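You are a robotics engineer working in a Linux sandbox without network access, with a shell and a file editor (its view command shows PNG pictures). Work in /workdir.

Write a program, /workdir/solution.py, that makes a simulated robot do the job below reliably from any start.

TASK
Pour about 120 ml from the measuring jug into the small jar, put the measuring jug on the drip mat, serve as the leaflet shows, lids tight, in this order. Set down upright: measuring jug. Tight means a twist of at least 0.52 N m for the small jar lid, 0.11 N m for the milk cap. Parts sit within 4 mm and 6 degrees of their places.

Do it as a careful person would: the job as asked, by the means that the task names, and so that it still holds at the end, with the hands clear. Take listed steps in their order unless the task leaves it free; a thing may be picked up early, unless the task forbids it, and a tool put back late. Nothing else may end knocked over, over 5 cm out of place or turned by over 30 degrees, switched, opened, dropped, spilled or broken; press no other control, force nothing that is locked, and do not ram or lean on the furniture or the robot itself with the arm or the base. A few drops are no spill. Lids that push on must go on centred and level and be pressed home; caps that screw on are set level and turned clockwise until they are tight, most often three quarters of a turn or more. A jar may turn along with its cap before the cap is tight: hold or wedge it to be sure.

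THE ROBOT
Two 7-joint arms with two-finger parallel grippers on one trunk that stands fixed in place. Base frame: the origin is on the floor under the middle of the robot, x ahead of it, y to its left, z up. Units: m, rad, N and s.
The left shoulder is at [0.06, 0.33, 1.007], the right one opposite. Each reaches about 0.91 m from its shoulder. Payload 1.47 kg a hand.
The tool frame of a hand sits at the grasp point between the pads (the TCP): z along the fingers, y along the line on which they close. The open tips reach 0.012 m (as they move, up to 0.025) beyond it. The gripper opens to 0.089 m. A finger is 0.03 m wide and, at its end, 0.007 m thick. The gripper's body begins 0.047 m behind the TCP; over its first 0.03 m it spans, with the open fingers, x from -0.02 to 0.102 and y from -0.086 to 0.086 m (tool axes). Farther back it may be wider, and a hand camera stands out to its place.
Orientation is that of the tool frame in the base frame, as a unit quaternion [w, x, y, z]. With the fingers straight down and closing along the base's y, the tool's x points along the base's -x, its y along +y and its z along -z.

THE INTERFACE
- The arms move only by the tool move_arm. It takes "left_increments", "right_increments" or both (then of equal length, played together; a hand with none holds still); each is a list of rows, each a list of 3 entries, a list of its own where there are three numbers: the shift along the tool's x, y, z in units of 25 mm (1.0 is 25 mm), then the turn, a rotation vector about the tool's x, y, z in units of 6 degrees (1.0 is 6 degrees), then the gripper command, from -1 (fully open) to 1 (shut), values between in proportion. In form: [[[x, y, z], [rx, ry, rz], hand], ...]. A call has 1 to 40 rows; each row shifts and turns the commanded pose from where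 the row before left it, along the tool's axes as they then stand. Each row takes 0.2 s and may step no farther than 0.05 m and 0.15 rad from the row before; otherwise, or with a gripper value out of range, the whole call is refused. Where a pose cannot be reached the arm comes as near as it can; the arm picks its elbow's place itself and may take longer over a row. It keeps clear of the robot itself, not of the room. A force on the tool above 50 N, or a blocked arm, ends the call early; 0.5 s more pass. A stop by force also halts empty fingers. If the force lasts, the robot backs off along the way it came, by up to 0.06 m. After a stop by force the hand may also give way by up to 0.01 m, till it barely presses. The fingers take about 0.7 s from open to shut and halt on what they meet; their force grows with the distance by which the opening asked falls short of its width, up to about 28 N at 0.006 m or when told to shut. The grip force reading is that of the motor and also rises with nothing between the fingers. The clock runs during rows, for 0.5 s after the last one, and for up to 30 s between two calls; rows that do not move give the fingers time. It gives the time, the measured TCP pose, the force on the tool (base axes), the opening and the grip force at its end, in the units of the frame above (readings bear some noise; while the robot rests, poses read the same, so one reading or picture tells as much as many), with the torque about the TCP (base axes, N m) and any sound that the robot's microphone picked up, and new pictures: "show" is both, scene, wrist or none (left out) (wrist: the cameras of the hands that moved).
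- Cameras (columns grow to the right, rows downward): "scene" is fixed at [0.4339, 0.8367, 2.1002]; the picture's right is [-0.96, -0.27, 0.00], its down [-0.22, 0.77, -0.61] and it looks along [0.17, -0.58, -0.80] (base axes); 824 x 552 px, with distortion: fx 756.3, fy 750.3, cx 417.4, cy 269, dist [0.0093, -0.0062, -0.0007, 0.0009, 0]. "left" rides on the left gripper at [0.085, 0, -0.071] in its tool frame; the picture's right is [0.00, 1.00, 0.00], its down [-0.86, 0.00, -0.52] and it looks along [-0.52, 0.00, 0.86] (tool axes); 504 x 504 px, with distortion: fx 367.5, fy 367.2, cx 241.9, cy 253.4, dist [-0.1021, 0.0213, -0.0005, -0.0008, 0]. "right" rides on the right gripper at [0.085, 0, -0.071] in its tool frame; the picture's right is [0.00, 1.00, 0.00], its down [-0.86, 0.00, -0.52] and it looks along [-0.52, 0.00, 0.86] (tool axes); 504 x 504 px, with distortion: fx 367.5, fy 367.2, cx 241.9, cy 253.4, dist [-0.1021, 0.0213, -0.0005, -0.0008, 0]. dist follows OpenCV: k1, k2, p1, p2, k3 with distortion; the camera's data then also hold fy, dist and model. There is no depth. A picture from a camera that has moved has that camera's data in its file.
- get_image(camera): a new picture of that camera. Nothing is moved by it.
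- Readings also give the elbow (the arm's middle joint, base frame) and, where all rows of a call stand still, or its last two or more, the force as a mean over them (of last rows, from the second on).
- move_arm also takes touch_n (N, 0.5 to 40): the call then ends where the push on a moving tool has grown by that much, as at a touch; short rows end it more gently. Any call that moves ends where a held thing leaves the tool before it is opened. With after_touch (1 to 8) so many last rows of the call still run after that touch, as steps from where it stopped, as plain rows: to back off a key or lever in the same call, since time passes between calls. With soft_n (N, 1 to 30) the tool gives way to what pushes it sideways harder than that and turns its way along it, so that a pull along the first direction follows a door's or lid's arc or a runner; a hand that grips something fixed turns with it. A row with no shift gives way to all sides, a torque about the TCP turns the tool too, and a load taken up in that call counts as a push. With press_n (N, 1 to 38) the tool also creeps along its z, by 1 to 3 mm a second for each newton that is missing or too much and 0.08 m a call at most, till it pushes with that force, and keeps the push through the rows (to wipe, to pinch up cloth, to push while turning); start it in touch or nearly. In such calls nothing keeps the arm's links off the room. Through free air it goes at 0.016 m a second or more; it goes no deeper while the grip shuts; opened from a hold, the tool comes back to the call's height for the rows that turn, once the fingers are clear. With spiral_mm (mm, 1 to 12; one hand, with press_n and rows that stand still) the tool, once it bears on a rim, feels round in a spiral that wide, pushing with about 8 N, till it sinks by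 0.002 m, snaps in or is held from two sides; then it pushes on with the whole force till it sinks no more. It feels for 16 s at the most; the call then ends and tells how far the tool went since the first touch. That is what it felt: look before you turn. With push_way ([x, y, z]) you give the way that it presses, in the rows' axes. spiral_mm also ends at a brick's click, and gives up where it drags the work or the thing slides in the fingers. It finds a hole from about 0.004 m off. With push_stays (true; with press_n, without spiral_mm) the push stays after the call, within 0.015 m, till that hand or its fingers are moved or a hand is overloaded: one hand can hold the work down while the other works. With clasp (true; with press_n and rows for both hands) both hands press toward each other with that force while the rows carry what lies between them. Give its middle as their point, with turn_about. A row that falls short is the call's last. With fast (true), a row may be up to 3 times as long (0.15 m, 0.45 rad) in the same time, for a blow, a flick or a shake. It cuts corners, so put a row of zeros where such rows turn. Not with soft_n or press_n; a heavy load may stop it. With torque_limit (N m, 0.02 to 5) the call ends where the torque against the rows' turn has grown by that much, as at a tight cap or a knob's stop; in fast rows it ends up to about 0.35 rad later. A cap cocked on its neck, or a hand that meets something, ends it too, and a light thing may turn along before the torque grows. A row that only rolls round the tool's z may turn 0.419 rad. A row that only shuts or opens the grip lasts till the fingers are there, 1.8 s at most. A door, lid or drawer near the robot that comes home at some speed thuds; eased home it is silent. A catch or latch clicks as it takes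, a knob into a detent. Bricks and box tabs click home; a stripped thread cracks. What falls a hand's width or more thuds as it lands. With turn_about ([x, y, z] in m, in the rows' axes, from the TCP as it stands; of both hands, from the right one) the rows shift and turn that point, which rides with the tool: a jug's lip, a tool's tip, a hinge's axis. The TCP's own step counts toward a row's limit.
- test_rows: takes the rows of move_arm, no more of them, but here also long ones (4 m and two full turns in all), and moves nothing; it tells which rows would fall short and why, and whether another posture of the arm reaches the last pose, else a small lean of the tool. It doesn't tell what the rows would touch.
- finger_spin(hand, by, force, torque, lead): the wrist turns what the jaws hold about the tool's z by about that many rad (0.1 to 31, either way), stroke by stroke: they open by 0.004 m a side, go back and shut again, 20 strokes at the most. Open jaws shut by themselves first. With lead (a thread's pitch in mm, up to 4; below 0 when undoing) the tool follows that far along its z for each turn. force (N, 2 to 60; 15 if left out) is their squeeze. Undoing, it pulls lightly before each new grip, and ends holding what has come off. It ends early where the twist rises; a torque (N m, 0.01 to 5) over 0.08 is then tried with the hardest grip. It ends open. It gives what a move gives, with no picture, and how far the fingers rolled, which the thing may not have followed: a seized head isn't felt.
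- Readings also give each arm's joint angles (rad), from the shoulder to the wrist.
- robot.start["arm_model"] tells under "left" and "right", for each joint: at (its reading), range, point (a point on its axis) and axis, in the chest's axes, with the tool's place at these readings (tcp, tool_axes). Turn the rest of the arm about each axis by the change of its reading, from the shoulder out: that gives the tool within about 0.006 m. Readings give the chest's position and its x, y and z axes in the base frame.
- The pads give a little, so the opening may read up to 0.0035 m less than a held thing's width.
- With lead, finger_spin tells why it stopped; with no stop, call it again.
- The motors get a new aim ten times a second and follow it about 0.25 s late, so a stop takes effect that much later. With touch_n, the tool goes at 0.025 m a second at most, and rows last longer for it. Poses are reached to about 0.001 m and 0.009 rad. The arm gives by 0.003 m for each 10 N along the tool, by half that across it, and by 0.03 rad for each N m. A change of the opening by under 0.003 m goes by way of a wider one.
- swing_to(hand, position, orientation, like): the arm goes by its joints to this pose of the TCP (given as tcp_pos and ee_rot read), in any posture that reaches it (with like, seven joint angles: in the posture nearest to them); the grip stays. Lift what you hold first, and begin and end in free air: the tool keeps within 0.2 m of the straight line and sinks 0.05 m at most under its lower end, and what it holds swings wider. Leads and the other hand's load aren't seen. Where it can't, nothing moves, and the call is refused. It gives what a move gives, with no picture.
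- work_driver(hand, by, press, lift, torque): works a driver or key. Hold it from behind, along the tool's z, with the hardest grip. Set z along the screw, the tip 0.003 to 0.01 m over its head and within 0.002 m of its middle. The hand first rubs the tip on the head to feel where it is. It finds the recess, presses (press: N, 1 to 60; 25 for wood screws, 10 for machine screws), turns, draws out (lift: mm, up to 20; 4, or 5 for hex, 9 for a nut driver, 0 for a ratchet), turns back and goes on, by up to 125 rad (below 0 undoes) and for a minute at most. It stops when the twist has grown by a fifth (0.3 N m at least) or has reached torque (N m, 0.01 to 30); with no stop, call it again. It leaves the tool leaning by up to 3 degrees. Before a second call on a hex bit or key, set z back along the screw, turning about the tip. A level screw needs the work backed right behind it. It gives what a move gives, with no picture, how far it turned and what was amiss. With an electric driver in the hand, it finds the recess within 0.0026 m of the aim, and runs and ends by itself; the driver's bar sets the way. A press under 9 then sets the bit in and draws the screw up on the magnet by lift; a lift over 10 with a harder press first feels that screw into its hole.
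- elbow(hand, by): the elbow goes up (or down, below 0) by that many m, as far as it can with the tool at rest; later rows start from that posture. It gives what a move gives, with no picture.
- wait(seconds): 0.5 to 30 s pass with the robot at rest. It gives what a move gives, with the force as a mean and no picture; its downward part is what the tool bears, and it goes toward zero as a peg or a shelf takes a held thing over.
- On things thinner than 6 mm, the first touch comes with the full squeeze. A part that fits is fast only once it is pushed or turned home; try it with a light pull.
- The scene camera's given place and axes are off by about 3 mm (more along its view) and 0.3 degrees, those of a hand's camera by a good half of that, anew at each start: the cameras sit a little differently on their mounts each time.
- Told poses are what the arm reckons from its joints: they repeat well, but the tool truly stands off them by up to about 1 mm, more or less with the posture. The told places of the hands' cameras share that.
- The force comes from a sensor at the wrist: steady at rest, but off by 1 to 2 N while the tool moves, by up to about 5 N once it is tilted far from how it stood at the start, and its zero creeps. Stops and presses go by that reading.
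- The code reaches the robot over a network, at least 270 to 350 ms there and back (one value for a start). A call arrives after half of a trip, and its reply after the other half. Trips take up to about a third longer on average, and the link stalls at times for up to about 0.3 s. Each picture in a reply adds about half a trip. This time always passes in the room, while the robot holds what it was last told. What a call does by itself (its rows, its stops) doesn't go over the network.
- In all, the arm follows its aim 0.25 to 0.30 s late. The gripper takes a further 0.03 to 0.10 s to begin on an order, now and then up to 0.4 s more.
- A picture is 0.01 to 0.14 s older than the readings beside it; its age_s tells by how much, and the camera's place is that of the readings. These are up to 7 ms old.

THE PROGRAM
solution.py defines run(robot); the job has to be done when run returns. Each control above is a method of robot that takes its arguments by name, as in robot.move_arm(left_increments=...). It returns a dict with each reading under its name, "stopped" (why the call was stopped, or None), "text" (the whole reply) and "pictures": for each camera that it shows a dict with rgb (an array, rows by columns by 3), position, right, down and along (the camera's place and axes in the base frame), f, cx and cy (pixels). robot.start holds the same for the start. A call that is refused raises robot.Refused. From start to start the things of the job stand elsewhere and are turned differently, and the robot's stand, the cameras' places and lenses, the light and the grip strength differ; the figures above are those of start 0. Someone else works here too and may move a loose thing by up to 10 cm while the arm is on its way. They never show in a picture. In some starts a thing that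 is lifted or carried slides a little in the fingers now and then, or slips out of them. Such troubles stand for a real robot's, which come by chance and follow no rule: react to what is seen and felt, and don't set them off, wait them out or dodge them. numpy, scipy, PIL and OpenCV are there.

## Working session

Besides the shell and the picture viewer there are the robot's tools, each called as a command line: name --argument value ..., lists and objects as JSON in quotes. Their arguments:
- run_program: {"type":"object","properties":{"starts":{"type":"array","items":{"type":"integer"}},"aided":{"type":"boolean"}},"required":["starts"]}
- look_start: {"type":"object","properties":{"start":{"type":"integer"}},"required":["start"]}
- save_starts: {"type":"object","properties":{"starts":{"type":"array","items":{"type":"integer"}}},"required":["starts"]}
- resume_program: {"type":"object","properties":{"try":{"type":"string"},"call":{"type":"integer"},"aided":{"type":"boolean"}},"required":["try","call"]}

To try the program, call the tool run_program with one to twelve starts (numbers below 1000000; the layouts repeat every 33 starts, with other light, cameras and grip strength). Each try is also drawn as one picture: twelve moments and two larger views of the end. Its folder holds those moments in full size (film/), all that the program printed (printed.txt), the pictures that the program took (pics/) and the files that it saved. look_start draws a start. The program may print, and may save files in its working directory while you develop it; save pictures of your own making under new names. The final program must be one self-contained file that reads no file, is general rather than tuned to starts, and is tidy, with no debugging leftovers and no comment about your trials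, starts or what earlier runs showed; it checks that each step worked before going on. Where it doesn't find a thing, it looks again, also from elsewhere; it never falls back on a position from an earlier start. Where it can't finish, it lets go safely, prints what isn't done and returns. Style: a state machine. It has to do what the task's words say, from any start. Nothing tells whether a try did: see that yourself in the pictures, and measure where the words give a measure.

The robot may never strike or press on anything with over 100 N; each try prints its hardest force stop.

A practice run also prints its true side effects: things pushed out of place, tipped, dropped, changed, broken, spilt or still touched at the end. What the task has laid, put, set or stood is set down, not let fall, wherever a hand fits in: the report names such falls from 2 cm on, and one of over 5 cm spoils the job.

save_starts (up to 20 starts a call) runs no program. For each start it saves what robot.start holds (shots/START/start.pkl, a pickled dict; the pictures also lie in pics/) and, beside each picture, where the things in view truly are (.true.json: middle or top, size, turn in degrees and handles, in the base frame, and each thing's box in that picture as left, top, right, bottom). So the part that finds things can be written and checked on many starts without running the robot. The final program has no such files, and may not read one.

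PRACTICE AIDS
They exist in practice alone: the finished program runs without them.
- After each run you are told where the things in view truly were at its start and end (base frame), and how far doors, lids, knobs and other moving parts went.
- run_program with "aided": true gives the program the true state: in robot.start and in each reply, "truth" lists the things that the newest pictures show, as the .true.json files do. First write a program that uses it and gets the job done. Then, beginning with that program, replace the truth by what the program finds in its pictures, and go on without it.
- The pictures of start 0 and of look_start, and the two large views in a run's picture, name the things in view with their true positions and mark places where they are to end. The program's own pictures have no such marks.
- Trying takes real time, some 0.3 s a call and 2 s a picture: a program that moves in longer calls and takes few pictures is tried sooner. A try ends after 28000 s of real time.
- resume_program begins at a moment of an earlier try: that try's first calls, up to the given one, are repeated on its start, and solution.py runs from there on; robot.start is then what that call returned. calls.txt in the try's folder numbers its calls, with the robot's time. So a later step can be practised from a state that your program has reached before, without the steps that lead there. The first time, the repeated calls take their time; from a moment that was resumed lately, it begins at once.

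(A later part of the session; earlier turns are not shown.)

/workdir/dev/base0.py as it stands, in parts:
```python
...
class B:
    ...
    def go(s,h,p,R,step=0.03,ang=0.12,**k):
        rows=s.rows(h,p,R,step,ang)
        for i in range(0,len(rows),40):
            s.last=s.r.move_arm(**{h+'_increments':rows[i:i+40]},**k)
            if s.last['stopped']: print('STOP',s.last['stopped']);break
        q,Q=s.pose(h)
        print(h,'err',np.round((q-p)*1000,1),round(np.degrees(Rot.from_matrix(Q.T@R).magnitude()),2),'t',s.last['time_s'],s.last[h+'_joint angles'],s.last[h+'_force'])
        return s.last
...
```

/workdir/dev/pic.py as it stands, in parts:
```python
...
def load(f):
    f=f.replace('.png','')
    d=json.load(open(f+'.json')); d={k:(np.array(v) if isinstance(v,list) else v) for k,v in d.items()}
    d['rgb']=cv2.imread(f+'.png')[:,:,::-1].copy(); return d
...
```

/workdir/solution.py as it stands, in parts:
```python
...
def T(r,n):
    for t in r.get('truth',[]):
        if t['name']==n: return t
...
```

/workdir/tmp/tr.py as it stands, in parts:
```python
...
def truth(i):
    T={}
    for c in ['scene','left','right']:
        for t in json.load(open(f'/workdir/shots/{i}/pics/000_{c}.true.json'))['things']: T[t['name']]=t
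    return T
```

```bash
cd /workdir && mkdir -p src && cat > src/00_head.py <<'E'
"""Pours a coffee order into the small jar and serves it on the board as the leaflet shows.

The file is built up in layers: geometry, the arms' model, motion, vision, and the state machine of the job.
Lengths are in metres, poses are 4 x 4 matrices in the base frame, and joint angles are in radians;
all other angles are in degrees.
"""
import itertools

import cv2
import numpy as np
from scipy.spatial.transform import Rotation

E
cat > src/10_geometry.py <<'E'

# ----------------------------------------------------------------------------------------------- geometry

X, Y, Z = np.eye(3)
COUNTER = 0.900


def norm(v):
    return np.linalg.norm(v, axis=-1)


def unit(v):
    return v / np.maximum(norm(v), 1e-12)[..., None]


def wrap(angle):
    return (angle + 180) % 360 - 180


def direction(heading):
    a = np.radians(heading)
    return np.stack([np.cos(a), np.sin(a), np.zeros_like(a)], -1)


def heading_of(v):
    return np.degrees(np.arctan2(v[..., 1], v[..., 0]))


def lean_of(pose):
    """Angle between a pose's z and the vertical."""
    return np.degrees(np.arccos(np.clip(pose[..., 2, 2], -1, 1)))


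def spin(rotation_vector):
    return Rotation.from_rotvec(rotation_vector).as_matrix()


def frame(position=(0, 0, 0), yaw=0.0):
    pose = np.eye(4)
    c, s = np.cos(np.radians(yaw)), np.sin(np.radians(yaw))
    pose[:2, :2] = [[c, -s], [s, c]]
    pose[:3, 3] = position
    return pose


def inverse(pose):
    return np.linalg.inv(pose)


def origin(pose):
    return pose[..., :3, 3].copy()


def yaw_of(pose):
    return heading_of(pose[..., :3, 0])


def apply(pose, points):
    """Points of a frame (or of a stack of frames) in that frame's parent."""
    points = np.asarray(points, float)
    offset = pose[..., :3, 3] if points.ndim == 1 else pose[..., None, :3, 3]
    return points @ np.swapaxes(pose[..., :3, :3], -1, -2) + offset


def shifted(pose, by):
    moved = pose.copy()
    moved[..., :3, 3] += by
    return moved


def turned(pose, axis, angle, about=None):
    about = origin(pose) if about is None else about
    turn = np.eye(4)
    turn[:3, :3] = spin(unit(np.asarray(axis, float)) * np.radians(angle))
    turn[:3, 3] = about - turn[:3, :3] @ about
    return turn @ pose


def tool_pose(position, heading, pitch):
    """The fingers point along heading, pitch below the level. Beyond 90 the camera is underneath."""
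    c, s = np.cos(np.radians(pitch)), np.sin(np.radians(pitch))
    pose = frame(position, heading)
    pose[:3, :3] = pose[:3, :3] @ [[s, 0, c], [0, -1, 0], [c, 0, -s]]
    return pose


def backed(pose, distance):
    return shifted(pose, -distance * pose[..., :3, 2])


def turn_between(a, b):
    """Rotation vector, in a's axes, that takes pose a to pose b."""
    return Rotation.from_matrix(np.swapaxes(a[..., :3, :3], -1, -2) @ b[..., :3, :3]).as_rotvec()


def blend(a, b, share):
    pose = shifted(a, share * (origin(b) - origin(a)))
    pose[..., :3, :3] = a[..., :3, :3] @ spin(share * turn_between(a, b))
    return pose


def steps_between(a, b, step, turn):
    return int(np.ceil(max(np.max(norm(origin(b) - origin(a))) / step, np.max(norm(turn_between(a, b))) / turn, 1)))


def densify(strokes, step=0.02, turn=0.14):
    """Strokes (count, key poses, 4, 4) with poses filled in between their key poses."""
    poses = [strokes[:, 0]]
    for k in range(1, strokes.shape[1]):
        a, b = strokes[:, k - 1], strokes[:, k]
        count = steps_between(a, b, step, turn)
        poses += [blend(a, b, (i + 1) / count) for i in range(count)]
    return np.stack(poses, 1)


def block(centre, half_x, half_y, low, high, yaw=0.0, rounding=0.0):
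    """An obstacle: an upright box whose upright edges may be rounded."""
    return (centre[0], centre[1], half_x, half_y, low, high, yaw, rounding)


def post(centre, radius, low, high):
    return block(centre, radius, radius, low, high, 0.0, radius)


def distance_to(blocks, points, horizon=0.12):
    """Distance from each point to the nearest block, up to the horizon."""
    x, y, z = np.ascontiguousarray(points.reshape(-1, 3).T)
    nearest = np.full(len(x), horizon)
    for cx, cy, half_x, half_y, low, high, yaw, rounding in blocks:
        c, s = np.cos(np.radians(yaw)), np.sin(np.radians(yaw))
        near = np.flatnonzero((z < high + horizon)
                              & (abs(x - cx) < abs(c) * half_x + abs(s) * half_y + horizon)
                              & (abs(y - cy) < abs(s) * half_x + abs(c) * half_y + horizon))
        dx, dy = x[near] - cx, y[near] - cy
        a, b = abs(c * dx + s * dy) - half_x + rounding, abs(c * dy - s * dx) - half_y + rounding
        flat = np.hypot(np.maximum(a, 0), np.maximum(b, 0)) + np.minimum(np.maximum(a, b), 0) - rounding
        up = np.maximum(z[near] - high, low - z[near])
        gap = np.hypot(np.maximum(flat, 0), np.maximum(up, 0)) + np.minimum(np.maximum(flat, up), 0)
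        nearest[near] = np.minimum(nearest[near], gap)
    return nearest.reshape(points.shape[:-1])

E
cat > src/20_model.py <<'E'

# ----------------------------------------------------------------------------------------- the arms' model

OPEN = 0.089
LINK_OFFSETS = np.array([[0, 0, 0], [0, 0, 0], [0, 0, 0.293], [0.0525, 0, 0], [-0.0775, 0, 0.3425], [0, 0, 0],
                         [-0.076, 0, 0.097], [0, 0, 0.150]])
TOOL = 7
ELBOW_STRAIGHT = 0.40
# Capsules round the left arm (the right one is its mirror image): link, one end, other end, radius.
ARM_CAPSULES = [
    (0, (0, 0, -0.25), (0, 0, 0), 0.055), (1, (0, -0.085, 0), (0, -0.08, 0.11), 0.05),
    (2, (0, 0, -0.18), (0, 0, -0.06), 0.05), (3, (0, -0.005, 0), (0, 0.085, 0), 0.05),
    (3, (-0.06, 0.07, 0.06), (-0.0775, 0, 0.11), 0.047), (4, (0, 0, -0.19), (0, 0, -0.14), 0.046),
    (4, (0, 0.04, -0.1), (0, 0.07, -0.06), 0.035), (4, (0, 0.07, -0.03), (0, 0.06, 0), 0.04),
    (5, (0, 0.025, 0), (0, -0.012, 0), 0.044), (5, (-0.038, 0, 0), (-0.038, 0, 0), 0.04),
    (5, (-0.076, 0, 0), (-0.076, 0, 0.075), 0.043)]
PALM_BALLS = [(0, 0, -0.14, 0.04), (0, 0, -0.11, 0.038), (0, -0.025, -0.072, 0.027), (0, 0.025, -0.072, 0.027),
              (0.09, 0, -0.083, 0.02), (0.06, 0, -0.11, 0.012), (-0.055, 0, -0.115, 0.018), (-0.055, 0, -0.09, 0.018),
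              (0, 0.05, -0.135, 0.012), (0, -0.05, -0.135, 0.012)]
# Balls round one finger: across it, out from its pad, back from its tip, radius.
FINGER_BALLS = [(x, 0.004, back, 0.0045) for x in (-0.011, 0, 0.011) for back in (0.0045, 0.015)] + [
    (-0.009, 0.007, 0.028, 0.0075), (0.009, 0.007, 0.028, 0.0075), (-0.006, 0.018, 0.042, 0.012),
    (0.006, 0.018, 0.042, 0.012), (0, 0.03, 0.058, 0.012)]
ARM_MARGIN, PALM_MARGIN, FINGER_MARGIN, BODY_MARGIN = 0.008, 0.004, 0.0005, 0.012


def tip_reach(width):
    """How far the finger tips stand beyond the TCP at an opening."""
    return np.sqrt(0.055 ** 2 - (width / 2 - 0.009) ** 2) - 0.030


def hand_balls(widths):
    """Balls (x, y, z, radius, softness) round the gripper at each of some openings, in the tool frame."""
    balls = [(x, y, z, r + PALM_MARGIN, 0.008) for x, y, z, r in PALM_BALLS]
    for width, side in itertools.product(widths, (-1, 1)):
        balls += [(x, side * (width / 2 + out), tip_reach(width) - back, r + FINGER_MARGIN, 0.003)
                  for x, out, back, r in FINGER_BALLS]
    return np.array(balls)


def joint_turns(angles, about_y):
    c, s = np.cos(angles), np.sin(angles)
    i, j, fixed = (2, 0, 1) if about_y else (0, 1, 2)
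    turns = np.zeros(np.shape(angles) + (3, 3))
    turns[..., i, i], turns[..., i, j], turns[..., j, i], turns[..., j, j] = c, -s, s, c
    turns[..., fixed, fixed] = 1
    return turns


class ArmModel:
    """Kinematics and outline of one arm; all methods work on stacks of postures or poses."""

    def __init__(self, description, chest):
        self.shoulder = np.array(description["point"][0]) + chest
        self.side = np.sign(self.shoulder[1])
        self.low, self.high = np.array(description["range"]).T
        self.sense = np.where(np.arange(7) % 2, 1, -self.side)
        links, balls = [], []
        for link, a, b, radius in ARM_CAPSULES:
            for x, y, z in np.linspace(a, b, 1 + int(np.ceil(norm(np.subtract(a, b)) / radius))):
                links.append(link)
                balls.append((x, y * self.side, z, radius + ARM_MARGIN, 0.015))
        self.links, self.balls = np.array(links), np.array(balls)

    def frames(self, postures):
        """Poses of the seven links and of the tool."""
        postures = np.asarray(postures)
        frames = np.zeros(postures.shape[:-1] + (8, 4, 4))
        axes, position = np.eye(3), self.shoulder
        for i, offset in enumerate(LINK_OFFSETS):
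            position = position + axes @ offset
            axes = axes * [-1, -1, 1] if i == TOOL else axes @ joint_turns(postures[..., i] * self.sense[i], i % 2)
            frames[..., i, :3, :3], frames[..., i, :3, 3] = axes, position
        frames[..., 3, 3] = 1
        return frames

    def tool(self, postures):
        return self.frames(postures)[..., TOOL, :, :]

    def centres(self, postures, hand):
        """Centres of the arm's balls, followed by those of the hand's."""
        frames = self.frames(postures)
        parts = [apply(frames[..., link, :, :], self.balls[self.links == link, :3]) for link in np.unique(self.links)]
        return np.concatenate(parts + [apply(frames[..., TOOL, :, :], hand[:, :3])], -2)

    def solve(self, poses):
        """The postures that reach each pose, sampled by their last joint, and the number of the pose of each."""
        last = np.arange(-2.94, 2.95, 0.06)
        owner, last = np.repeat(np.arange(len(poses)), len(last)), np.tile(last, len(poses))
        sixth = (poses[owner, :3, :3] * [-1, -1, 1]) @ joint_turns(-last, False)
        reach = origin(poses)[owner] - sixth @ (LINK_OFFSETS[6] + LINK_OFFSETS[7]) - self.shoulder
        upper, fore = LINK_OFFSETS[2] + LINK_OFFSETS[3], LINK_OFFSETS[4]
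        cosine = (norm(reach) ** 2 - upper @ upper - fore @ fore) / (2 * norm(upper) * norm(fore))
        elbow = ELBOW_STRAIGHT + np.arccos(np.clip(cosine, -1, 1))
        bent, line, hinge = unit(upper + joint_turns(elbow, True) @ fore), unit(reach), sixth[:, :, 1]
        along = np.sum(hinge * line, 1)
        across = hinge - along[:, None] * line
        swivel = -along / np.tan(elbow - np.arctan2(bent[:, 0], bent[:, 2])) / np.maximum(norm(across), 1e-9)
        keep = (abs(cosine) < 1) & (abs(swivel) < 1)
        owner, last, sixth, elbow, bent, line, across, swivel = (
            v[keep] for v in (owner, last, sixth, elbow, bent, line, unit(across), swivel[:, None]))
        postures = []
        for elbow_side, shoulder_side in itertools.product((1, -1), repeat=2):
            out = swivel * across + elbow_side * np.sqrt(1 - swivel ** 2) * np.cross(line, across)
            third = np.stack([out, np.cross(line, out), line], 2) @ np.stack([np.cross(Y, bent), Y + 0 * bent, bent], 1)
            wrist = np.swapaxes(third @ joint_turns(elbow, True), 1, 2) @ sixth
            signed = shoulder_side * third
            postures.append(self.sense * np.stack([
                np.arctan2(signed[:, 1, 2], signed[:, 0, 2]), shoulder_side * np.arccos(np.clip(third[:, 2, 2], -1, 1)),
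                np.arctan2(signed[:, 2, 1], -signed[:, 2, 0]), elbow, np.arctan2(-wrist[:, 0, 1], wrist[:, 1, 1]),
                np.arctan2(-wrist[:, 2, 0], wrist[:, 2, 2]), last], 1))
        postures, owner = np.concatenate(postures), np.tile(owner, 4)
        keep = np.isfinite(self.strain(postures))
        return postures[keep], owner[keep]

    def track(self, postures, paths):
        """The postures that the arm takes by itself along paths of poses; NaN where it falls short."""
        trail = []
        for k in range(paths.shape[1]):
            before = postures
            for _ in range(3):
                frames = self.frames(postures)
                tool = frames[:, TOOL]
                axes = np.where((np.arange(7) % 2)[:, None], frames[:, :7, :3, 1], -self.side * frames[:, :7, :3, 2])
                rates = np.concatenate([np.cross(axes, origin(tool)[:, None] - origin(frames[:, :7])), axes], 2)
                twist = (tool[:, :3, :3] @ turn_between(tool, paths[:, k])[..., None])[..., 0]
                miss = np.concatenate([origin(paths[:, k]) - origin(tool), twist], 1)
                gram = np.swapaxes(rates, 1, 2) @ rates + 1e-6 * np.eye(6)
                postures = postures + np.clip((rates @ np.linalg.solve(gram, miss[..., None]))[..., 0], -0.5, 0.5)
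            lost = (norm(miss) > 0.002) | (abs(postures - before).max(1) > 0.45)
            trail.append(np.where(lost[:, None], np.nan, postures))
        return np.stack(trail, 1)

    def strain(self, postures):
        """How awkward postures are; infinite at a joint's end or with the elbow straight."""
        room = np.minimum(postures - self.low, self.high - postures)
        bend = postures[..., 3] - ELBOW_STRAIGHT
        cost = (np.exp(-room / 0.15).sum(-1) + 3 * np.exp(-bend / 0.2)
                + np.maximum(abs(postures[..., 0] - 0.3) - 1.2, 0) + np.maximum(abs(postures[..., 2]) - 1.3, 0)
                + 0.3 * np.maximum(abs(postures[..., 4]) - 1.6, 0) + 0.5 * np.maximum(0.3 - postures[..., 5], 0))
        return np.where((room.min(-1) > 0.08) & (bend > 0.17), cost, np.inf)

E
cat > src/30_motion.py <<'E'

# ------------------------------------------------------------------------------------------------- motion

class Setback(Exception):
    """A step did not work out; the state machine looks again and has another go."""


class Failure(Exception):
    """The job cannot be finished."""


class Plan:
    """One of several offered strokes, with the postures at its two ends and its cost."""

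    def __init__(self, index, stroke, first, last, cost):
        self.index, self.stroke, self.first, self.last, self.cost = index, stroke, first, last, cost


class Arm:
    """Plans and makes the moves of one arm so that it stays clear of the room and of the other arm."""

    def __init__(self, robot, name, readings):
        self.robot, self.name, self.readings = robot, name, readings
        self.model = ArmModel(robot.start["arm_model"][name], robot.start["chest position"][2] * Z)
        self.other = None
        self.opening = OPEN
        self.load = np.zeros((0, 5))
        self.random = np.random.default_rng(0)

    def reading(self, what):
        return np.array(self.readings[f"{self.name}_{what}"], float)

    @property
    def posture(self):
        return self.reading("joint angles")

    @property
    def width(self):
        return float(self.reading("width"))

    @property
    def pose(self):
        pose = frame(self.reading("tcp_pos"))
        pose[:3, :3] = Rotation.from_quat(np.roll(self.reading("ee_rot"), -1)).as_matrix()
        return pose

    def hand(self):
        """Balls round the gripper as it is now and round what it holds."""
        return np.concatenate([hand_balls([self.width]), self.load])

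    def outline(self, posture=None, hand=None):
        """Centres and radii of all balls round this arm."""
        hand = self.hand() if hand is None else hand
        centres = self.model.centres(self.posture if posture is None else posture, hand)
        return centres, np.concatenate([self.model.balls, hand])[:, 3]

    # Planning

    def gaps(self, postures, hand, blocks, other=None):
        """Free distance of every ball in each posture from the room, the other arm and the arm itself."""
        centres, radii = self.outline(postures, hand)
        gaps = distance_to(blocks, centres) - radii
        far_centres, far_radii = self.other.outline() if other is None else other
        squared = (centres ** 2).sum(-1)[..., None] + (far_centres ** 2).sum(-1) - 2 * centres @ far_centres.T
        gaps = np.minimum(gaps, (np.sqrt(abs(squared)) - far_radii).min(-1) - radii - BODY_MARGIN)
        links = np.concatenate([self.model.links, np.full(len(hand), TOOL)])
        for outer, inner in ((links >= 5, links <= 2), (links == TOOL, (links == 3) | (links == 4))):
            outer = outer & (radii > 0.012)
            apart = norm(centres[..., outer, None, :] - centres[..., None, inner, :]) - radii[inner]
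            gaps[..., outer] = np.minimum(gaps[..., outer], apart.min(-1) - radii[outer] + ARM_MARGIN)
        return gaps

    @staticmethod
    def crowding(gaps, balls):
        """Cost of being near to things; infinite on contact."""
        cost = np.sqrt(np.exp(-2 * np.maximum(gaps, 0) / balls[:, 4]).sum(-1))
        return np.where(gaps.min(-1) > 0, 3 * cost, np.inf)

    def effort(self, postures, hand, blocks, other=None):
        balls = np.concatenate([self.model.balls, hand])
        return self.model.strain(postures) + self.crowding(self.gaps(postures, hand, blocks, other), balls)

    def rate(self, strokes, hand, blocks, costs=0.0, other=None, near=None, breadth=60):
        """Plans for those of the strokes (lists of key poses) that the arm can make, the best first."""
        strokes = np.array(strokes)
        if not len(strokes):
            return []
        near = self.posture if near is None else near
        paths = densify(strokes)
        costs = np.zeros(len(strokes)) + costs
        first_guess = costs + self.crowding(distance_to(blocks, apply(paths, hand[:, :3])) - hand[:, 3], hand).max(1)
        free = np.flatnonzero(np.isfinite(first_guess))
        postures, owner = self.model.solve(strokes[free, -1])
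        owner = free[owner]
        score = first_guess[owner] + self.model.strain(postures) + 0.15 * norm(postures - near)
        postures, owner = self.shortlist(postures, owner, score, breadth, 30)
        score = costs[owner] + self.effort(postures, hand, blocks, other) + 0.15 * norm(postures - near)
        postures, owner = self.shortlist(postures, owner, score, breadth, 4)
        if not len(owner):
            return []
        trails = self.model.track(postures, paths[owner, ::-1])[:, ::-1]
        whole = np.isfinite(self.model.strain(trails)).all(1)
        trails, owner = trails[whole], owner[whole]
        score = costs[owner] + self.effort(trails, hand, blocks, other).max(1) + 0.15 * norm(trails[:, 0] - near)
        plans = {}
        for i in np.argsort(score):
            if np.isfinite(score[i]) and owner[i] not in plans:
                plans[owner[i]] = Plan(owner[i], strokes[owner[i]], trails[i, 0], trails[i, -1], score[i])
        return list(plans.values())

    @staticmethod
    def shortlist(postures, owner, score, owners, each):
        """The best few clearly different postures of each of the best owners."""
        order = np.argsort(score)
        order = order[np.isfinite(score[order])]
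        cells = np.column_stack([owner[order], np.round(postures[order][:, [0, 2, 4]] / 0.45)])
        order = order[np.sort(np.unique(cells, axis=0, return_index=True)[1])]
        best = list(dict.fromkeys(owner[order]))[:owners]
        keep = np.array([i for number in best for i in order[owner[order] == number][:each]], int)
        return postures[keep], owner[keep]

    def swing_costs(self, starts, ends, blocks, floor, upright):
        """Cost of straight joint moves; infinite where one is not clear or tips the load too far."""
        hand = self.hand()
        span = abs(ends - starts).max(-1)
        shares = np.linspace(0, 1, int(np.clip(span.max() / 0.04, 12, 60)))[None, :, None]
        postures = starts[:, None] * (1 - shares) + ends[:, None] * shares
        tools = self.model.tool(postures)
        places = origin(tools)
        straying = norm(places - places[:, :1] * (1 - shares) - places[:, -1:] * shares).max(1)
        sinking = np.minimum(places[:, 0, 2], places[:, -1, 2]) - places[..., 2].min(1)
        good = (straying < 0.15) & (sinking < 0.035)
        if upright:
            axis, limit = upright
            good &= (tools[..., 2, :3] @ axis).min(1) > np.cos(np.radians(limit))
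        costs = np.full(len(span), np.inf)
        balls = np.concatenate([self.model.balls, hand])
        crowding = self.crowding((self.gaps(postures[good], hand, blocks) - floor) / 2, balls)
        costs[good] = 1 + span[good] + 2 * crowding.mean(1) + crowding.max(1)
        return costs

    def route(self, goal, blocks, upright=None):
        """Postures to swing through to the goal, or None. upright: an axis of the tool, and how far it may lean."""
        start, hand = self.posture, self.hand()
        ends = np.array([start, goal])
        floor = np.minimum(self.gaps(ends, hand, blocks).min(0) - 0.001, 0)
        direct = self.swing_costs(ends[:1], ends[1:], blocks, floor, upright)[0]
        if direct < self.swing_costs(ends, ends, blocks, floor, None).max() + abs(goal - start).max() + 0.7:
            return [goal]
        for count in (24, 70):
            stops = self.stopovers(start, goal, count, upright is None)
            stops = stops[np.isfinite(self.effort(stops, hand, blocks))]
            if not len(stops):
                continue
            out = self.swing_costs(start + 0 * stops, stops, blocks, floor, upright)
            home = self.swing_costs(stops, goal + 0 * stops, blocks, floor, upright)
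            if np.isfinite(min(direct, (out + home).min())):
                return [goal] if direct < (out + home).min() else [stops[np.argmin(out + home)], goal]
            pairs = np.array([(i, j) for i in np.argsort(out)[:12] for j in np.argsort(home)[:12]
                              if np.isfinite(out[i] + home[j])], int).reshape(-1, 2)
            if len(pairs):
                i, j = pairs.T
                total = out[i] + self.swing_costs(stops[i], stops[j], blocks, floor, upright) + home[j]
                if np.isfinite(total.min()):
                    return [*stops[pairs[np.argmin(total)]], goal]
        return None

    def stopovers(self, start, goal, count, may_tip):
        """Postures that hold the tool somewhere above the way between two postures."""
        a, b = self.model.tool(np.array([start, goal]))
        shares = np.clip(self.random.uniform(-0.15, 1.15, count), 0, 1)
        between = start + shares[:, None] * (goal - start)
        poses = np.array([blend(a, b, share) for share in shares])
        swung = self.model.tool(between)
        for i, pose in enumerate(poses):
            turn = swung[i, :3, :3] @ pose[:3, :3].T
            if not may_tip:
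                turn = spin(Z * np.arctan2(turn[1, 0] - turn[0, 1], turn[0, 0] + turn[1, 1]))
            pose[:3, :3] = turn @ pose[:3, :3]
        poses = shifted(poses, self.random.uniform([-0.12, -0.08, 0.02], [0.06, 0.08, 0.22], (count, 3)))
        postures, owner = self.model.solve(poses)
        return self.shortlist(postures, owner, norm(postures - between[owner]), count, 1)[0]

    # Moving

    def call(self, control, **arguments):
        reply = getattr(self.robot, control)(**arguments)
        self.readings.update(reply)
        return reply

    def travel(self, goal, blocks, upright=None):
        """Swings to a posture; tells whether there was a way."""
        if abs(goal - self.posture).max() < 0.02:
            return True
        stops = self.route(goal, blocks, upright)
        for posture in stops or []:
            pose = self.model.tool(posture)
            quaternion = np.roll(Rotation.from_matrix(pose[:3, :3]).as_quat(), 1)
            try:
                reply = self.call("swing_to", hand=self.name, position=origin(pose).tolist(),
                                  orientation=quaternion.tolist(), like=posture.tolist())
            except self.robot.Refused:
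                return False
            if reply["stopped"]:
                raise Setback(f"the {self.name} arm was stopped on its way: {reply['stopped']}")
        return stops is not None

    def command(self):
        return float(np.clip(1 - 2 * self.opening / OPEN, -1, 1))

    def play(self, rows, **options):
        """Plays rows; returns the last reply."""
        for first in range(0, len(rows), 40):
            reply = self.call("move_arm", **{f"{self.name}_increments": rows[first:first + 40]}, **options)
            if reply["stopped"]:
                break
        return reply

    def rows_through(self, poses, step, turn):
        rows, at = [], self.pose
        for pose in poses:
            count = steps_between(at, pose, step, turn)
            shift, twist = (origin(pose) - origin(at)) / count, turn_between(at, pose) / count
            for i in range(count):
                axes = at[:3, :3] @ spin(twist * i)
                rows.append([(shift @ axes / 0.025).tolist(), (np.degrees(twist) / 6).tolist(), self.command()])
            at = pose
        return rows

    def probe(self, *poses, step=0.02, turn=0.12, **options):
        """Moves the tool in straight lines through poses; the move may be stopped on the way."""
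        return self.play(self.rows_through(poses, step, turn), **options)

    def move(self, *poses, **options):
        """A straight move that has to run to its end."""
        reply = self.probe(*poses, **options)
        if reply["stopped"]:
            raise Setback(f"the {self.name} hand was stopped: {reply['stopped']}")
        return reply

    def stay(self, rows=1, **options):
        return self.play([[[0, 0, 0], [0, 0, 0], self.command()]] * rows, **options)

    def grip(self, opening, **options):
        self.opening = opening
        return self.stay(**options)

E
cat > dev/room0.py <<'E'
ROOM=[((.02,-.605),(.45,-.30),0.9,1.012),((.08,-.56),(.45,-.335),1.012,1.18),((.3,-.6),(.5,-.3),1.0,1.26),((-.02,-.525),(.1,-.37),1.115,1.155),((.0,-.375),(.02,-.325),.94,.99),
((.115,.26),(.38,.48),.9,1.1),((.09,.26),(.40,.48),1.1,1.40),((.325,-.19),(.5,.19),.9,1.2),((.45,-2),(1,2),.9,2),((-.07,.55),(.45,1.2),.9,1.03),((.15,.5),(.45,1.2),.9,1.22),((-.1,-1),(.45,-.6),.9,.94),((-.295,-2),(1,2),0,.9)]
def room(B):
    out=[block((B[0]+(a[0]+b[0])/2,B[1]+(a[1]+b[1])/2),(b[0]-a[0])/2,(b[1]-a[1])/2,lo,hi) for a,b,lo,hi in ROOM]
    return out+[post((-.105,0),.04,.7,2),block((0,0),.2,.45,.6,.74)]
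def tblocks(TT,skip=()):
    out=[]
    for n,t in TT.items():
        if 'size' in t and n not in skip and n not in('leaflet','waffle iron'):
            out.append(block(t['centre'],t['size'][0]/2,t['size'][1]/2,t['foot_top_z'][0],t['foot_top_z'][1] if n!='garnish holder' else .908,t['yaw'],min(t['size'][:2])/2 if n not in('serving board','garnish holder','drip mat') else 0))
    return out
E
cat > tmp/k.py <<'E'
import glob,pickle,time,sys
sys.path.insert(0,'tmp');from tr import truth
for f in sorted(glob.glob('src/[0-3]*.py'))+['dev/room0.py']: exec(open(f).read())
np.set_printoptions(precision=3,suppress=True,linewidth=170)
class R: start=pickle.load(open('shots/11/start.pkl','rb'))
rd=dict(R.start);L=Arm(R,'left',rd);Rr=Arm(R,'right',rd);L.other=Rr;Rr.other=L
for a in (L,Rr):
    t=time.time();q,o=a.model.solve(a.pose[None]);print(len(q),abs(a.model.tool(q)-a.pose).max(),time.time()-t,abs(q-a.posture).max(1).min())
TT=truth(11);bl=room((.565,.18))+tblocks(TT,['little milk bottle'])
c=np.array(TT['little milk bottle']['centre'])+[0,0,.02]
S=[[backed(tool_pose(c,h,p),.08),tool_pose(c,h,p)] for h in range(0,360,15) for p in(45,60,75,90,105,120)]
t=time.time();P=L.rate(S,hand_balls([.06]),bl);print(time.time()-t,len(P),[(p.index,round(p.cost,2)) for p in P[:4]],P[0].first)
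t=time.time();print(L.route(P[0].first,bl),time.time()-t)
t=time.time();print(L.route(P[-1].first,bl),time.time()-t)
E
python3 tmp/k.py
```

```text
72 2.4688353734925172e-05 0.001783132553100586 0.014926634751482037
76 2.5481363345347674e-05 0.0010492801666259766 0.0483715480409701Traceback (most recent call last):
  File "/workdir/tmp/k.py", line 12, in <module>
    t=time.time();P=L.rate(S,hand_balls([.06]),bl);print(time.time()-t,len(P),[(p.index,round(p.cost,2)) for p in P[:4]],P[0].first)
                                                                                                                         ~^^^
IndexError: list index out of range
```

```bash
cd /workdir && sed -i 's/^TT=truth(11);bl=\(.*\)$/TT=truth(11);bl=\1\nprint(L.gaps(L.posture[None],L.hand(),bl),L.model.links)/' tmp/k.py && python3 tmp/k.py 2>&1 | head
```

```text
72 2.4688353734925172e-05 0.0014941692352294922 0.014926634751482037
76 2.5481363345347674e-05 0.0011703968048095703 0.0483715480409701
[[-0.046  0.004  0.054  0.057  0.057  0.057  0.062  0.062  0.062  0.062  0.062  0.062  0.062  0.062  0.062  0.062  0.062  0.065  0.065  0.065  0.066  0.066  0.066
   0.077  0.077  0.077  0.072  0.072  0.068  0.068  0.072  0.069  0.069  0.069  0.06   0.078  0.089  0.089  0.096  0.104  0.098  0.098  0.066  0.104  0.115  0.115
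   0.115  0.115  0.115  0.115  0.112  0.112  0.106  0.107  0.095  0.115  0.115  0.115  0.115  0.115  0.115  0.112  0.112  0.107  0.107  0.107]] [0 0 0 0 0 0 1 1 1 1 2 2 2 2 3 3 3 3 3 3 4 4 4 4 4 4 4 4 5 5 5 5 5 5]
Traceback (most recent call last):
  File "/workdir/tmp/k.py", line 13, in <module>
    t=time.time();P=L.rate(S,hand_balls([.06]),bl);print(time.time()-t,len(P),[(p.index,round(p.cost,2)) for p in P[:4]],P[0].first)
                                                                                                                         ~^^^
IndexError: list index out of range
```

```bash
cd /workdir && sed -i 's/(0, (0, 0, -0.25), (0, 0, 0), 0.055)/(0, (0, 0, -0.11), (0, 0, 0), 0.055)/' src/20_model.py && python3 tmp/k.py | tail -3
cat > dev/exp.py <<'E'
import os,pickle,time
np.set_printoptions(precision=4,suppress=True,linewidth=170)
def startno(): return int(os.getcwd().split('start')[-1].split('_')[0])
class E:
    def __init__(s,robot,B):
        s.r=robot; s.rd=dict(robot.start); s.L=Arm(robot,'left',s.rd); s.R=Arm(robot,'right',s.rd); s.L.other=s.R; s.R.other=s.L
        s.T={t['name']:t for t in robot.start['truth']}; s.B=np.array([*B,.926])
        s.T['serving board']=dict(centre=[*B,.913],size=[.3,.116,.026],yaw=-90,foot_top_z=[.9,.926])
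    def bl(s,*skip): return room(s.B)+tblocks(s.T,skip)
    def c(s,n): return np.array(s.T[n]['centre'])
    def hole(s,u,v): return s.B+[v/1000,-u/1000,0]
    def say(s,a,tag,r=None):
        r=r or s.rd; h=a.name
        print(tag,*[f"{r.get(h+'_'+k)}" for k in('tcp_pos','force','moment','width')],f"yaw={yaw_of(a.pose):.1f} t={r['time_s']}",(r['stopped'] or '')[:150],{k:v for k,v in r.items() if not k.startswith(('left','right','chest','time_s','stop','text','pictures','truth','scene','arm_model'))} if r is not s.rd else '')
    def tr(s,cam,*names):
        r=s.r.get_image(camera=cam); N={t['name']:t for t in r['truth']}; s.T.update(N)
        for n in names: t=N.get(n); print('   TRUE',n,t and (t['centre'],t['yaw'],t['tilt']))
    def reach(s,a,S,w,skip=(),costs=0.,up=None):
        t=time.time();P=a.rate(S,hand_balls(w),s.bl(*skip),costs)
        for p in P[:4]:
            if a.travel(p.first,s.bl(*(skip if len(a.load) else ())),up):
                print('reach',p.index,round(p.cost,2),'dq',abs(a.posture-p.first).max().round(3),'err',((origin(a.pose)-origin(p.stroke[0]))*1000).round(1),'t',s.rd['time_s']); return p
        raise Exception('no plan %d'%len(P))
    def pick(s,a,pt,w,skip,H,PI,size,lift=.06):
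        O=[(h,p) for h in H for p in PI]
        p=s.reach(a,[[backed(tool_pose(pt,*o),.07),tool_pose(pt,*o)] for o in O],[w],skip)
        a.opening=w; a.move(p.stroke[0]); s.tr(a.name); a.move(p.stroke[1]); s.say(a,'grip',a.grip(0)); g=a.pose
        a.load=np.array([[*apply(inverse(g),pt-Z*size[0]),size[1],.01]])
        s.say(a,'lift',a.move(shifted(g,Z*lift))); return O[p.index]
    def hover(s,a,pt,pitch,H,skip,h=.03):
        p=s.reach(a,[[tool_pose(pt+Z*.06,x,pitch),tool_pose(pt,x,pitch)] for x in H],[a.width],skip,up=(a.pose[2,:3],25))
        a.move(shifted(p.stroke[1],Z*h)); a.move(shifted(p.stroke[1],Z*h)); s.tr(a.name,*skip); return p.stroke[1]
    def turn(s,a,deg,n,**k):
        r=a.play([[[0,0,0],[0,0,deg/n/6],a.command()]]*n,**k); s.say(a,f'turn{deg}',r); return r
ALL=range(0,360,20)
JAR=('small jar','small jar lid')
def run(robot):
    n=startno()
    if n==11:
        e=E(robot,(.565,.18)); L=e.L
        e.reach(e.R,[[tool_pose([.3,-.55,1.2],-40,90)]],[OPEN])
        e.pick(L,e.c('small jar lid')+Z*.012,.085,JAR,ALL,[90],(.06,.06))
        g=e.hover(L,e.hole(-90,0)+Z*.11,90,[30],JAR,.008)
        e.say(L,'down',L.probe(shifted(g,-Z*.025),touch_n=5)); e.tr('left','small jar lid','serving board')
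        e.say(L,'spiral',L.stay(3,press_n=8,spiral_mm=4)); e.tr('left','small jar lid')
        e.turn(L,-15,10,press_n=15); e.say(L,'press',L.stay(10,press_n=38,push_stays=True)); e.turn(L,-15,10,press_n=38,push_stays=True); e.tr('left',*JAR,'serving board')
        for i in range(4):
            e.say(L,'side',L.play([[[0,.06,0],[0,0,0],1]],press_n=38,push_stays=True)); e.turn(L,-10,5,press_n=38,push_stays=True)
        e.tr('left',*JAR,'serving board')
    if n==44:
        e=E(robot,(.565,.18)); L=e.L; R=e.R
        e.reach(R,[[tool_pose([.3,-.55,1.2],-40,90)]],[OPEN])
        c=e.c('small jar lid')+Z*.012
        e.pick(L,c,.085,JAR,[100],[90],(.06,.06),.005); e.turn(L,84,8); L.probe(shifted(L.pose,-Z*.01),touch_n=4); L.grip(.085); L.load=L.load[:0]
        e.tr('left',*JAR); y=e.T['small jar']['yaw']; c=e.c('small jar lid'); H=c+direction(y)*.055; H[2]=.957
        p=e.reach(R,[[backed(tool_pose(H,y+180,pi),.06),tool_pose(H,y+180,pi)] for pi in (25,30,35,40)]+[[backed(tool_pose(H,y,pi),.06),tool_pose(H,y,pi)] for pi in (125,130,135)],[.04],JAR)
        R.grip(.04); e.tr('right'); R.move(p.stroke[1]); e.say(R,'hold',R.grip(0)); e.tr('right'); L.grip(0)
        for i in range(6): e.turn(L,-2,1)
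        e.turn(L,-10,2); e.turn(L,-20,3); e.turn(L,-40,3); e.turn(L,-40,3); e.tr('right',*JAR)
        for k in range(4):
            r=L.probe(shifted(L.pose,Z*.004),touch_n=4); e.say(L,'pull',r)
            if not r['stopped'] and abs(L.reading('force')[2])<2: break
            L.grip(.08); L.move(tool_pose(c+Z*(.013+k*.001),yaw_of(L.pose),90)); e.turn(L,120,6); L.grip(0); e.turn(L,-120,8); e.tr('right',*JAR)
        L.move(shifted(L.pose,Z*.02)); e.tr('right',*JAR); e.turn(L,-20,2)
        e.say(L,'set',L.probe(shifted(L.pose,-Z*.04),touch_n=4)); e.tr('right',*JAR)
        for k in range(5):
            r=e.turn(L,140,12,press_n=5,torque_limit=.25); e.tr('right',*JAR)
            if r['stopped']: break
            L.grip(.08); e.turn(L,-140,7); L.grip(0)
        for i in range(14): e.turn(L,3,1)
        e.tr('right',*JAR); e.say(R,'holder')
    if n==15:
        e=E(robot,(.615,.13)); L=e.L; N='little milk bottle'
        e.reach(e.R,[[tool_pose([.3,-.55,1.2],-40,90)]],[OPEN])
        e.pick(L,e.c(N)+Z*.018,.06,[N],ALL,[80],(.02,.045))
        g=e.hover(L,e.hole(4.7,15.6)+Z*.055,80,ALL,[N],.008)
        e.say(L,'down',L.probe(shifted(g,-Z*.025),touch_n=4)); e.say(L,'spiral',L.stay(3,press_n=8,spiral_mm=4,push_way=(-L.pose[2,:3]).tolist()))
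        L.grip(.06); L.load=L.load[:0]; L.move(shifted(L.pose,Z*.08)); e.tr('left',N)
        M='milk cap'; e.pick(L,e.c(M)+Z*.02,.05,[M],ALL,[90],(.02,.02))
        g=e.hover(L,e.c(N)+Z*(.037+.027),90,[90],[M],.008)
        e.say(L,'set',L.probe(shifted(g,-Z*.02),touch_n=4)); e.tr('left',N,M)
        for k in range(10):
            if k==5: L.grip(.05); e.turn(L,-250,12); L.grip(0)
            r=e.turn(L,50,6,press_n=12,push_stays=True); e.tr('left',N,M)
        for f in (18,24,30): e.turn(L,10,8,press_n=f,push_stays=True); e.tr('left',N,M)
    if n==48:
        e=E(robot,(.615,.13)); L=e.L; N='syrup vial'
        e.pick(L,e.c(N)+Z*.02,.05,[N],ALL,[65],(.02,.04))
        g=e.hover(L,e.hole(65.7,19.6+2.5)+Z*.051,65,ALL,[N],.008)
        e.say(L,'down',L.probe(shifted(g,-Z*.025),touch_n=3)); e.say(L,'spiral',L.stay(3,press_n=5,spiral_mm=5,push_way=(-L.pose[2,:3]).tolist())); e.tr('left',N)
        L.grip(.05); L.load=L.load[:0]; L.move(shifted(L.pose,Z*.08)); e.tr('left',N)
        M='vial cork'; e.pick(L,e.c(M)+Z*.024,.045,[M],ALL,[90],(.02,.02))
        g=e.hover(L,e.c(N)+Z*(.031+.034),90,ALL,[M],.008)
        e.say(L,'set',L.probe(shifted(g,-Z*.02),touch_n=3)); e.tr('left',N,M)
        for k in range(7): e.say(L,'push',L.play([[[0,0,.06],[0,0,0],1]]))
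        e.tr('left',N,M); L.move(shifted(L.pose,Z*.012)); e.tr('left',N,M)
    if n==81:
        e=E(robot,(.615,.13)); R=e.R
        for N,uv,zg,sk in (('steel straw',(122,34),1.05,[]),('wooden stirrer',(122,-20),1.045,[])):
            c=e.c(N); c[2]=zg
            e.pick(R,c,.03,[N],ALL,[50],(.08,.06),.05)
            g=e.hover(R,e.hole(*uv)+Z*(zg-.908),50,ALL,[N],.008)
            e.say(R,'down',R.probe(shifted(g,-Z*.03),touch_n=3)); e.say(R,'spiral',R.stay(3,press_n=4,spiral_mm=4,push_way=(-R.pose[2,:3]).tolist())); e.tr('right',N)
            R.grip(.035); R.load=R.load[:0]; R.move(backed(R.pose,.07)); e.tr('right',N)
        e.reach(e.R,[[tool_pose([.3,-.45,1.2],-10,70)]],[OPEN])
        L=e.L; N='order tag'; e.T[N]['size'][1]=.005; y=e.T[N]['yaw']
        h,pi=e.pick(L,e.c(N)+Z*.028,.025,[N],[y,y+180],[80,100],(.03,.035))
        g=e.hover(L,e.hole(40,-40.3)+Z*.051,pi,[h-y-90],[N],.008)
        e.say(L,'down',L.probe(shifted(g,-Z*.03),touch_n=3)); e.say(L,'spiral',L.stay(3,press_n=6,spiral_mm=4,push_way=(-L.pose[2,:3]).tolist())); e.tr('left',N)
        L.grip(.03); L.move(backed(L.pose,.07)); e.tr('left',N)
    if n==23:
        e=E(robot,(.665,.23)); L=e.L; N='measuring jug'; c=e.c(N)-.016*direction(e.T[N]['yaw']); c[2]=.975
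        h,pi=e.pick(L,c-direction(-6)*.006,OPEN,[N],[-6],[25],(.02,.07),.06); e.tr('left',N)
        L.move(tool_pose([.68,.44,1.05],-60,25)); e.tr('left',N); e.tr('scene')
E
cat src/[0-3]*.py dev/room0.py dev/exp.py > solution.py
```

```text
0.37923312187194824 60 [(np.int64(105), np.float64(0.42)), (np.int64(99), np.float64(0.42)), (np.int64(111), np.float64(0.43)), (np.int64(104), np.float64(0.43))] [ 0.01  -0.155 -0.344  1.997 -0.054  1.291 -2.148]
[array([ 0.01 , -0.155, -0.344,  1.997, -0.054,  1.291, -2.148])] 0.0066051483154296875
[array([ 0.378,  0.336, -0.613,  1.52 , -0.166,  1.727, -0.764])] 0.006778717041015625
```

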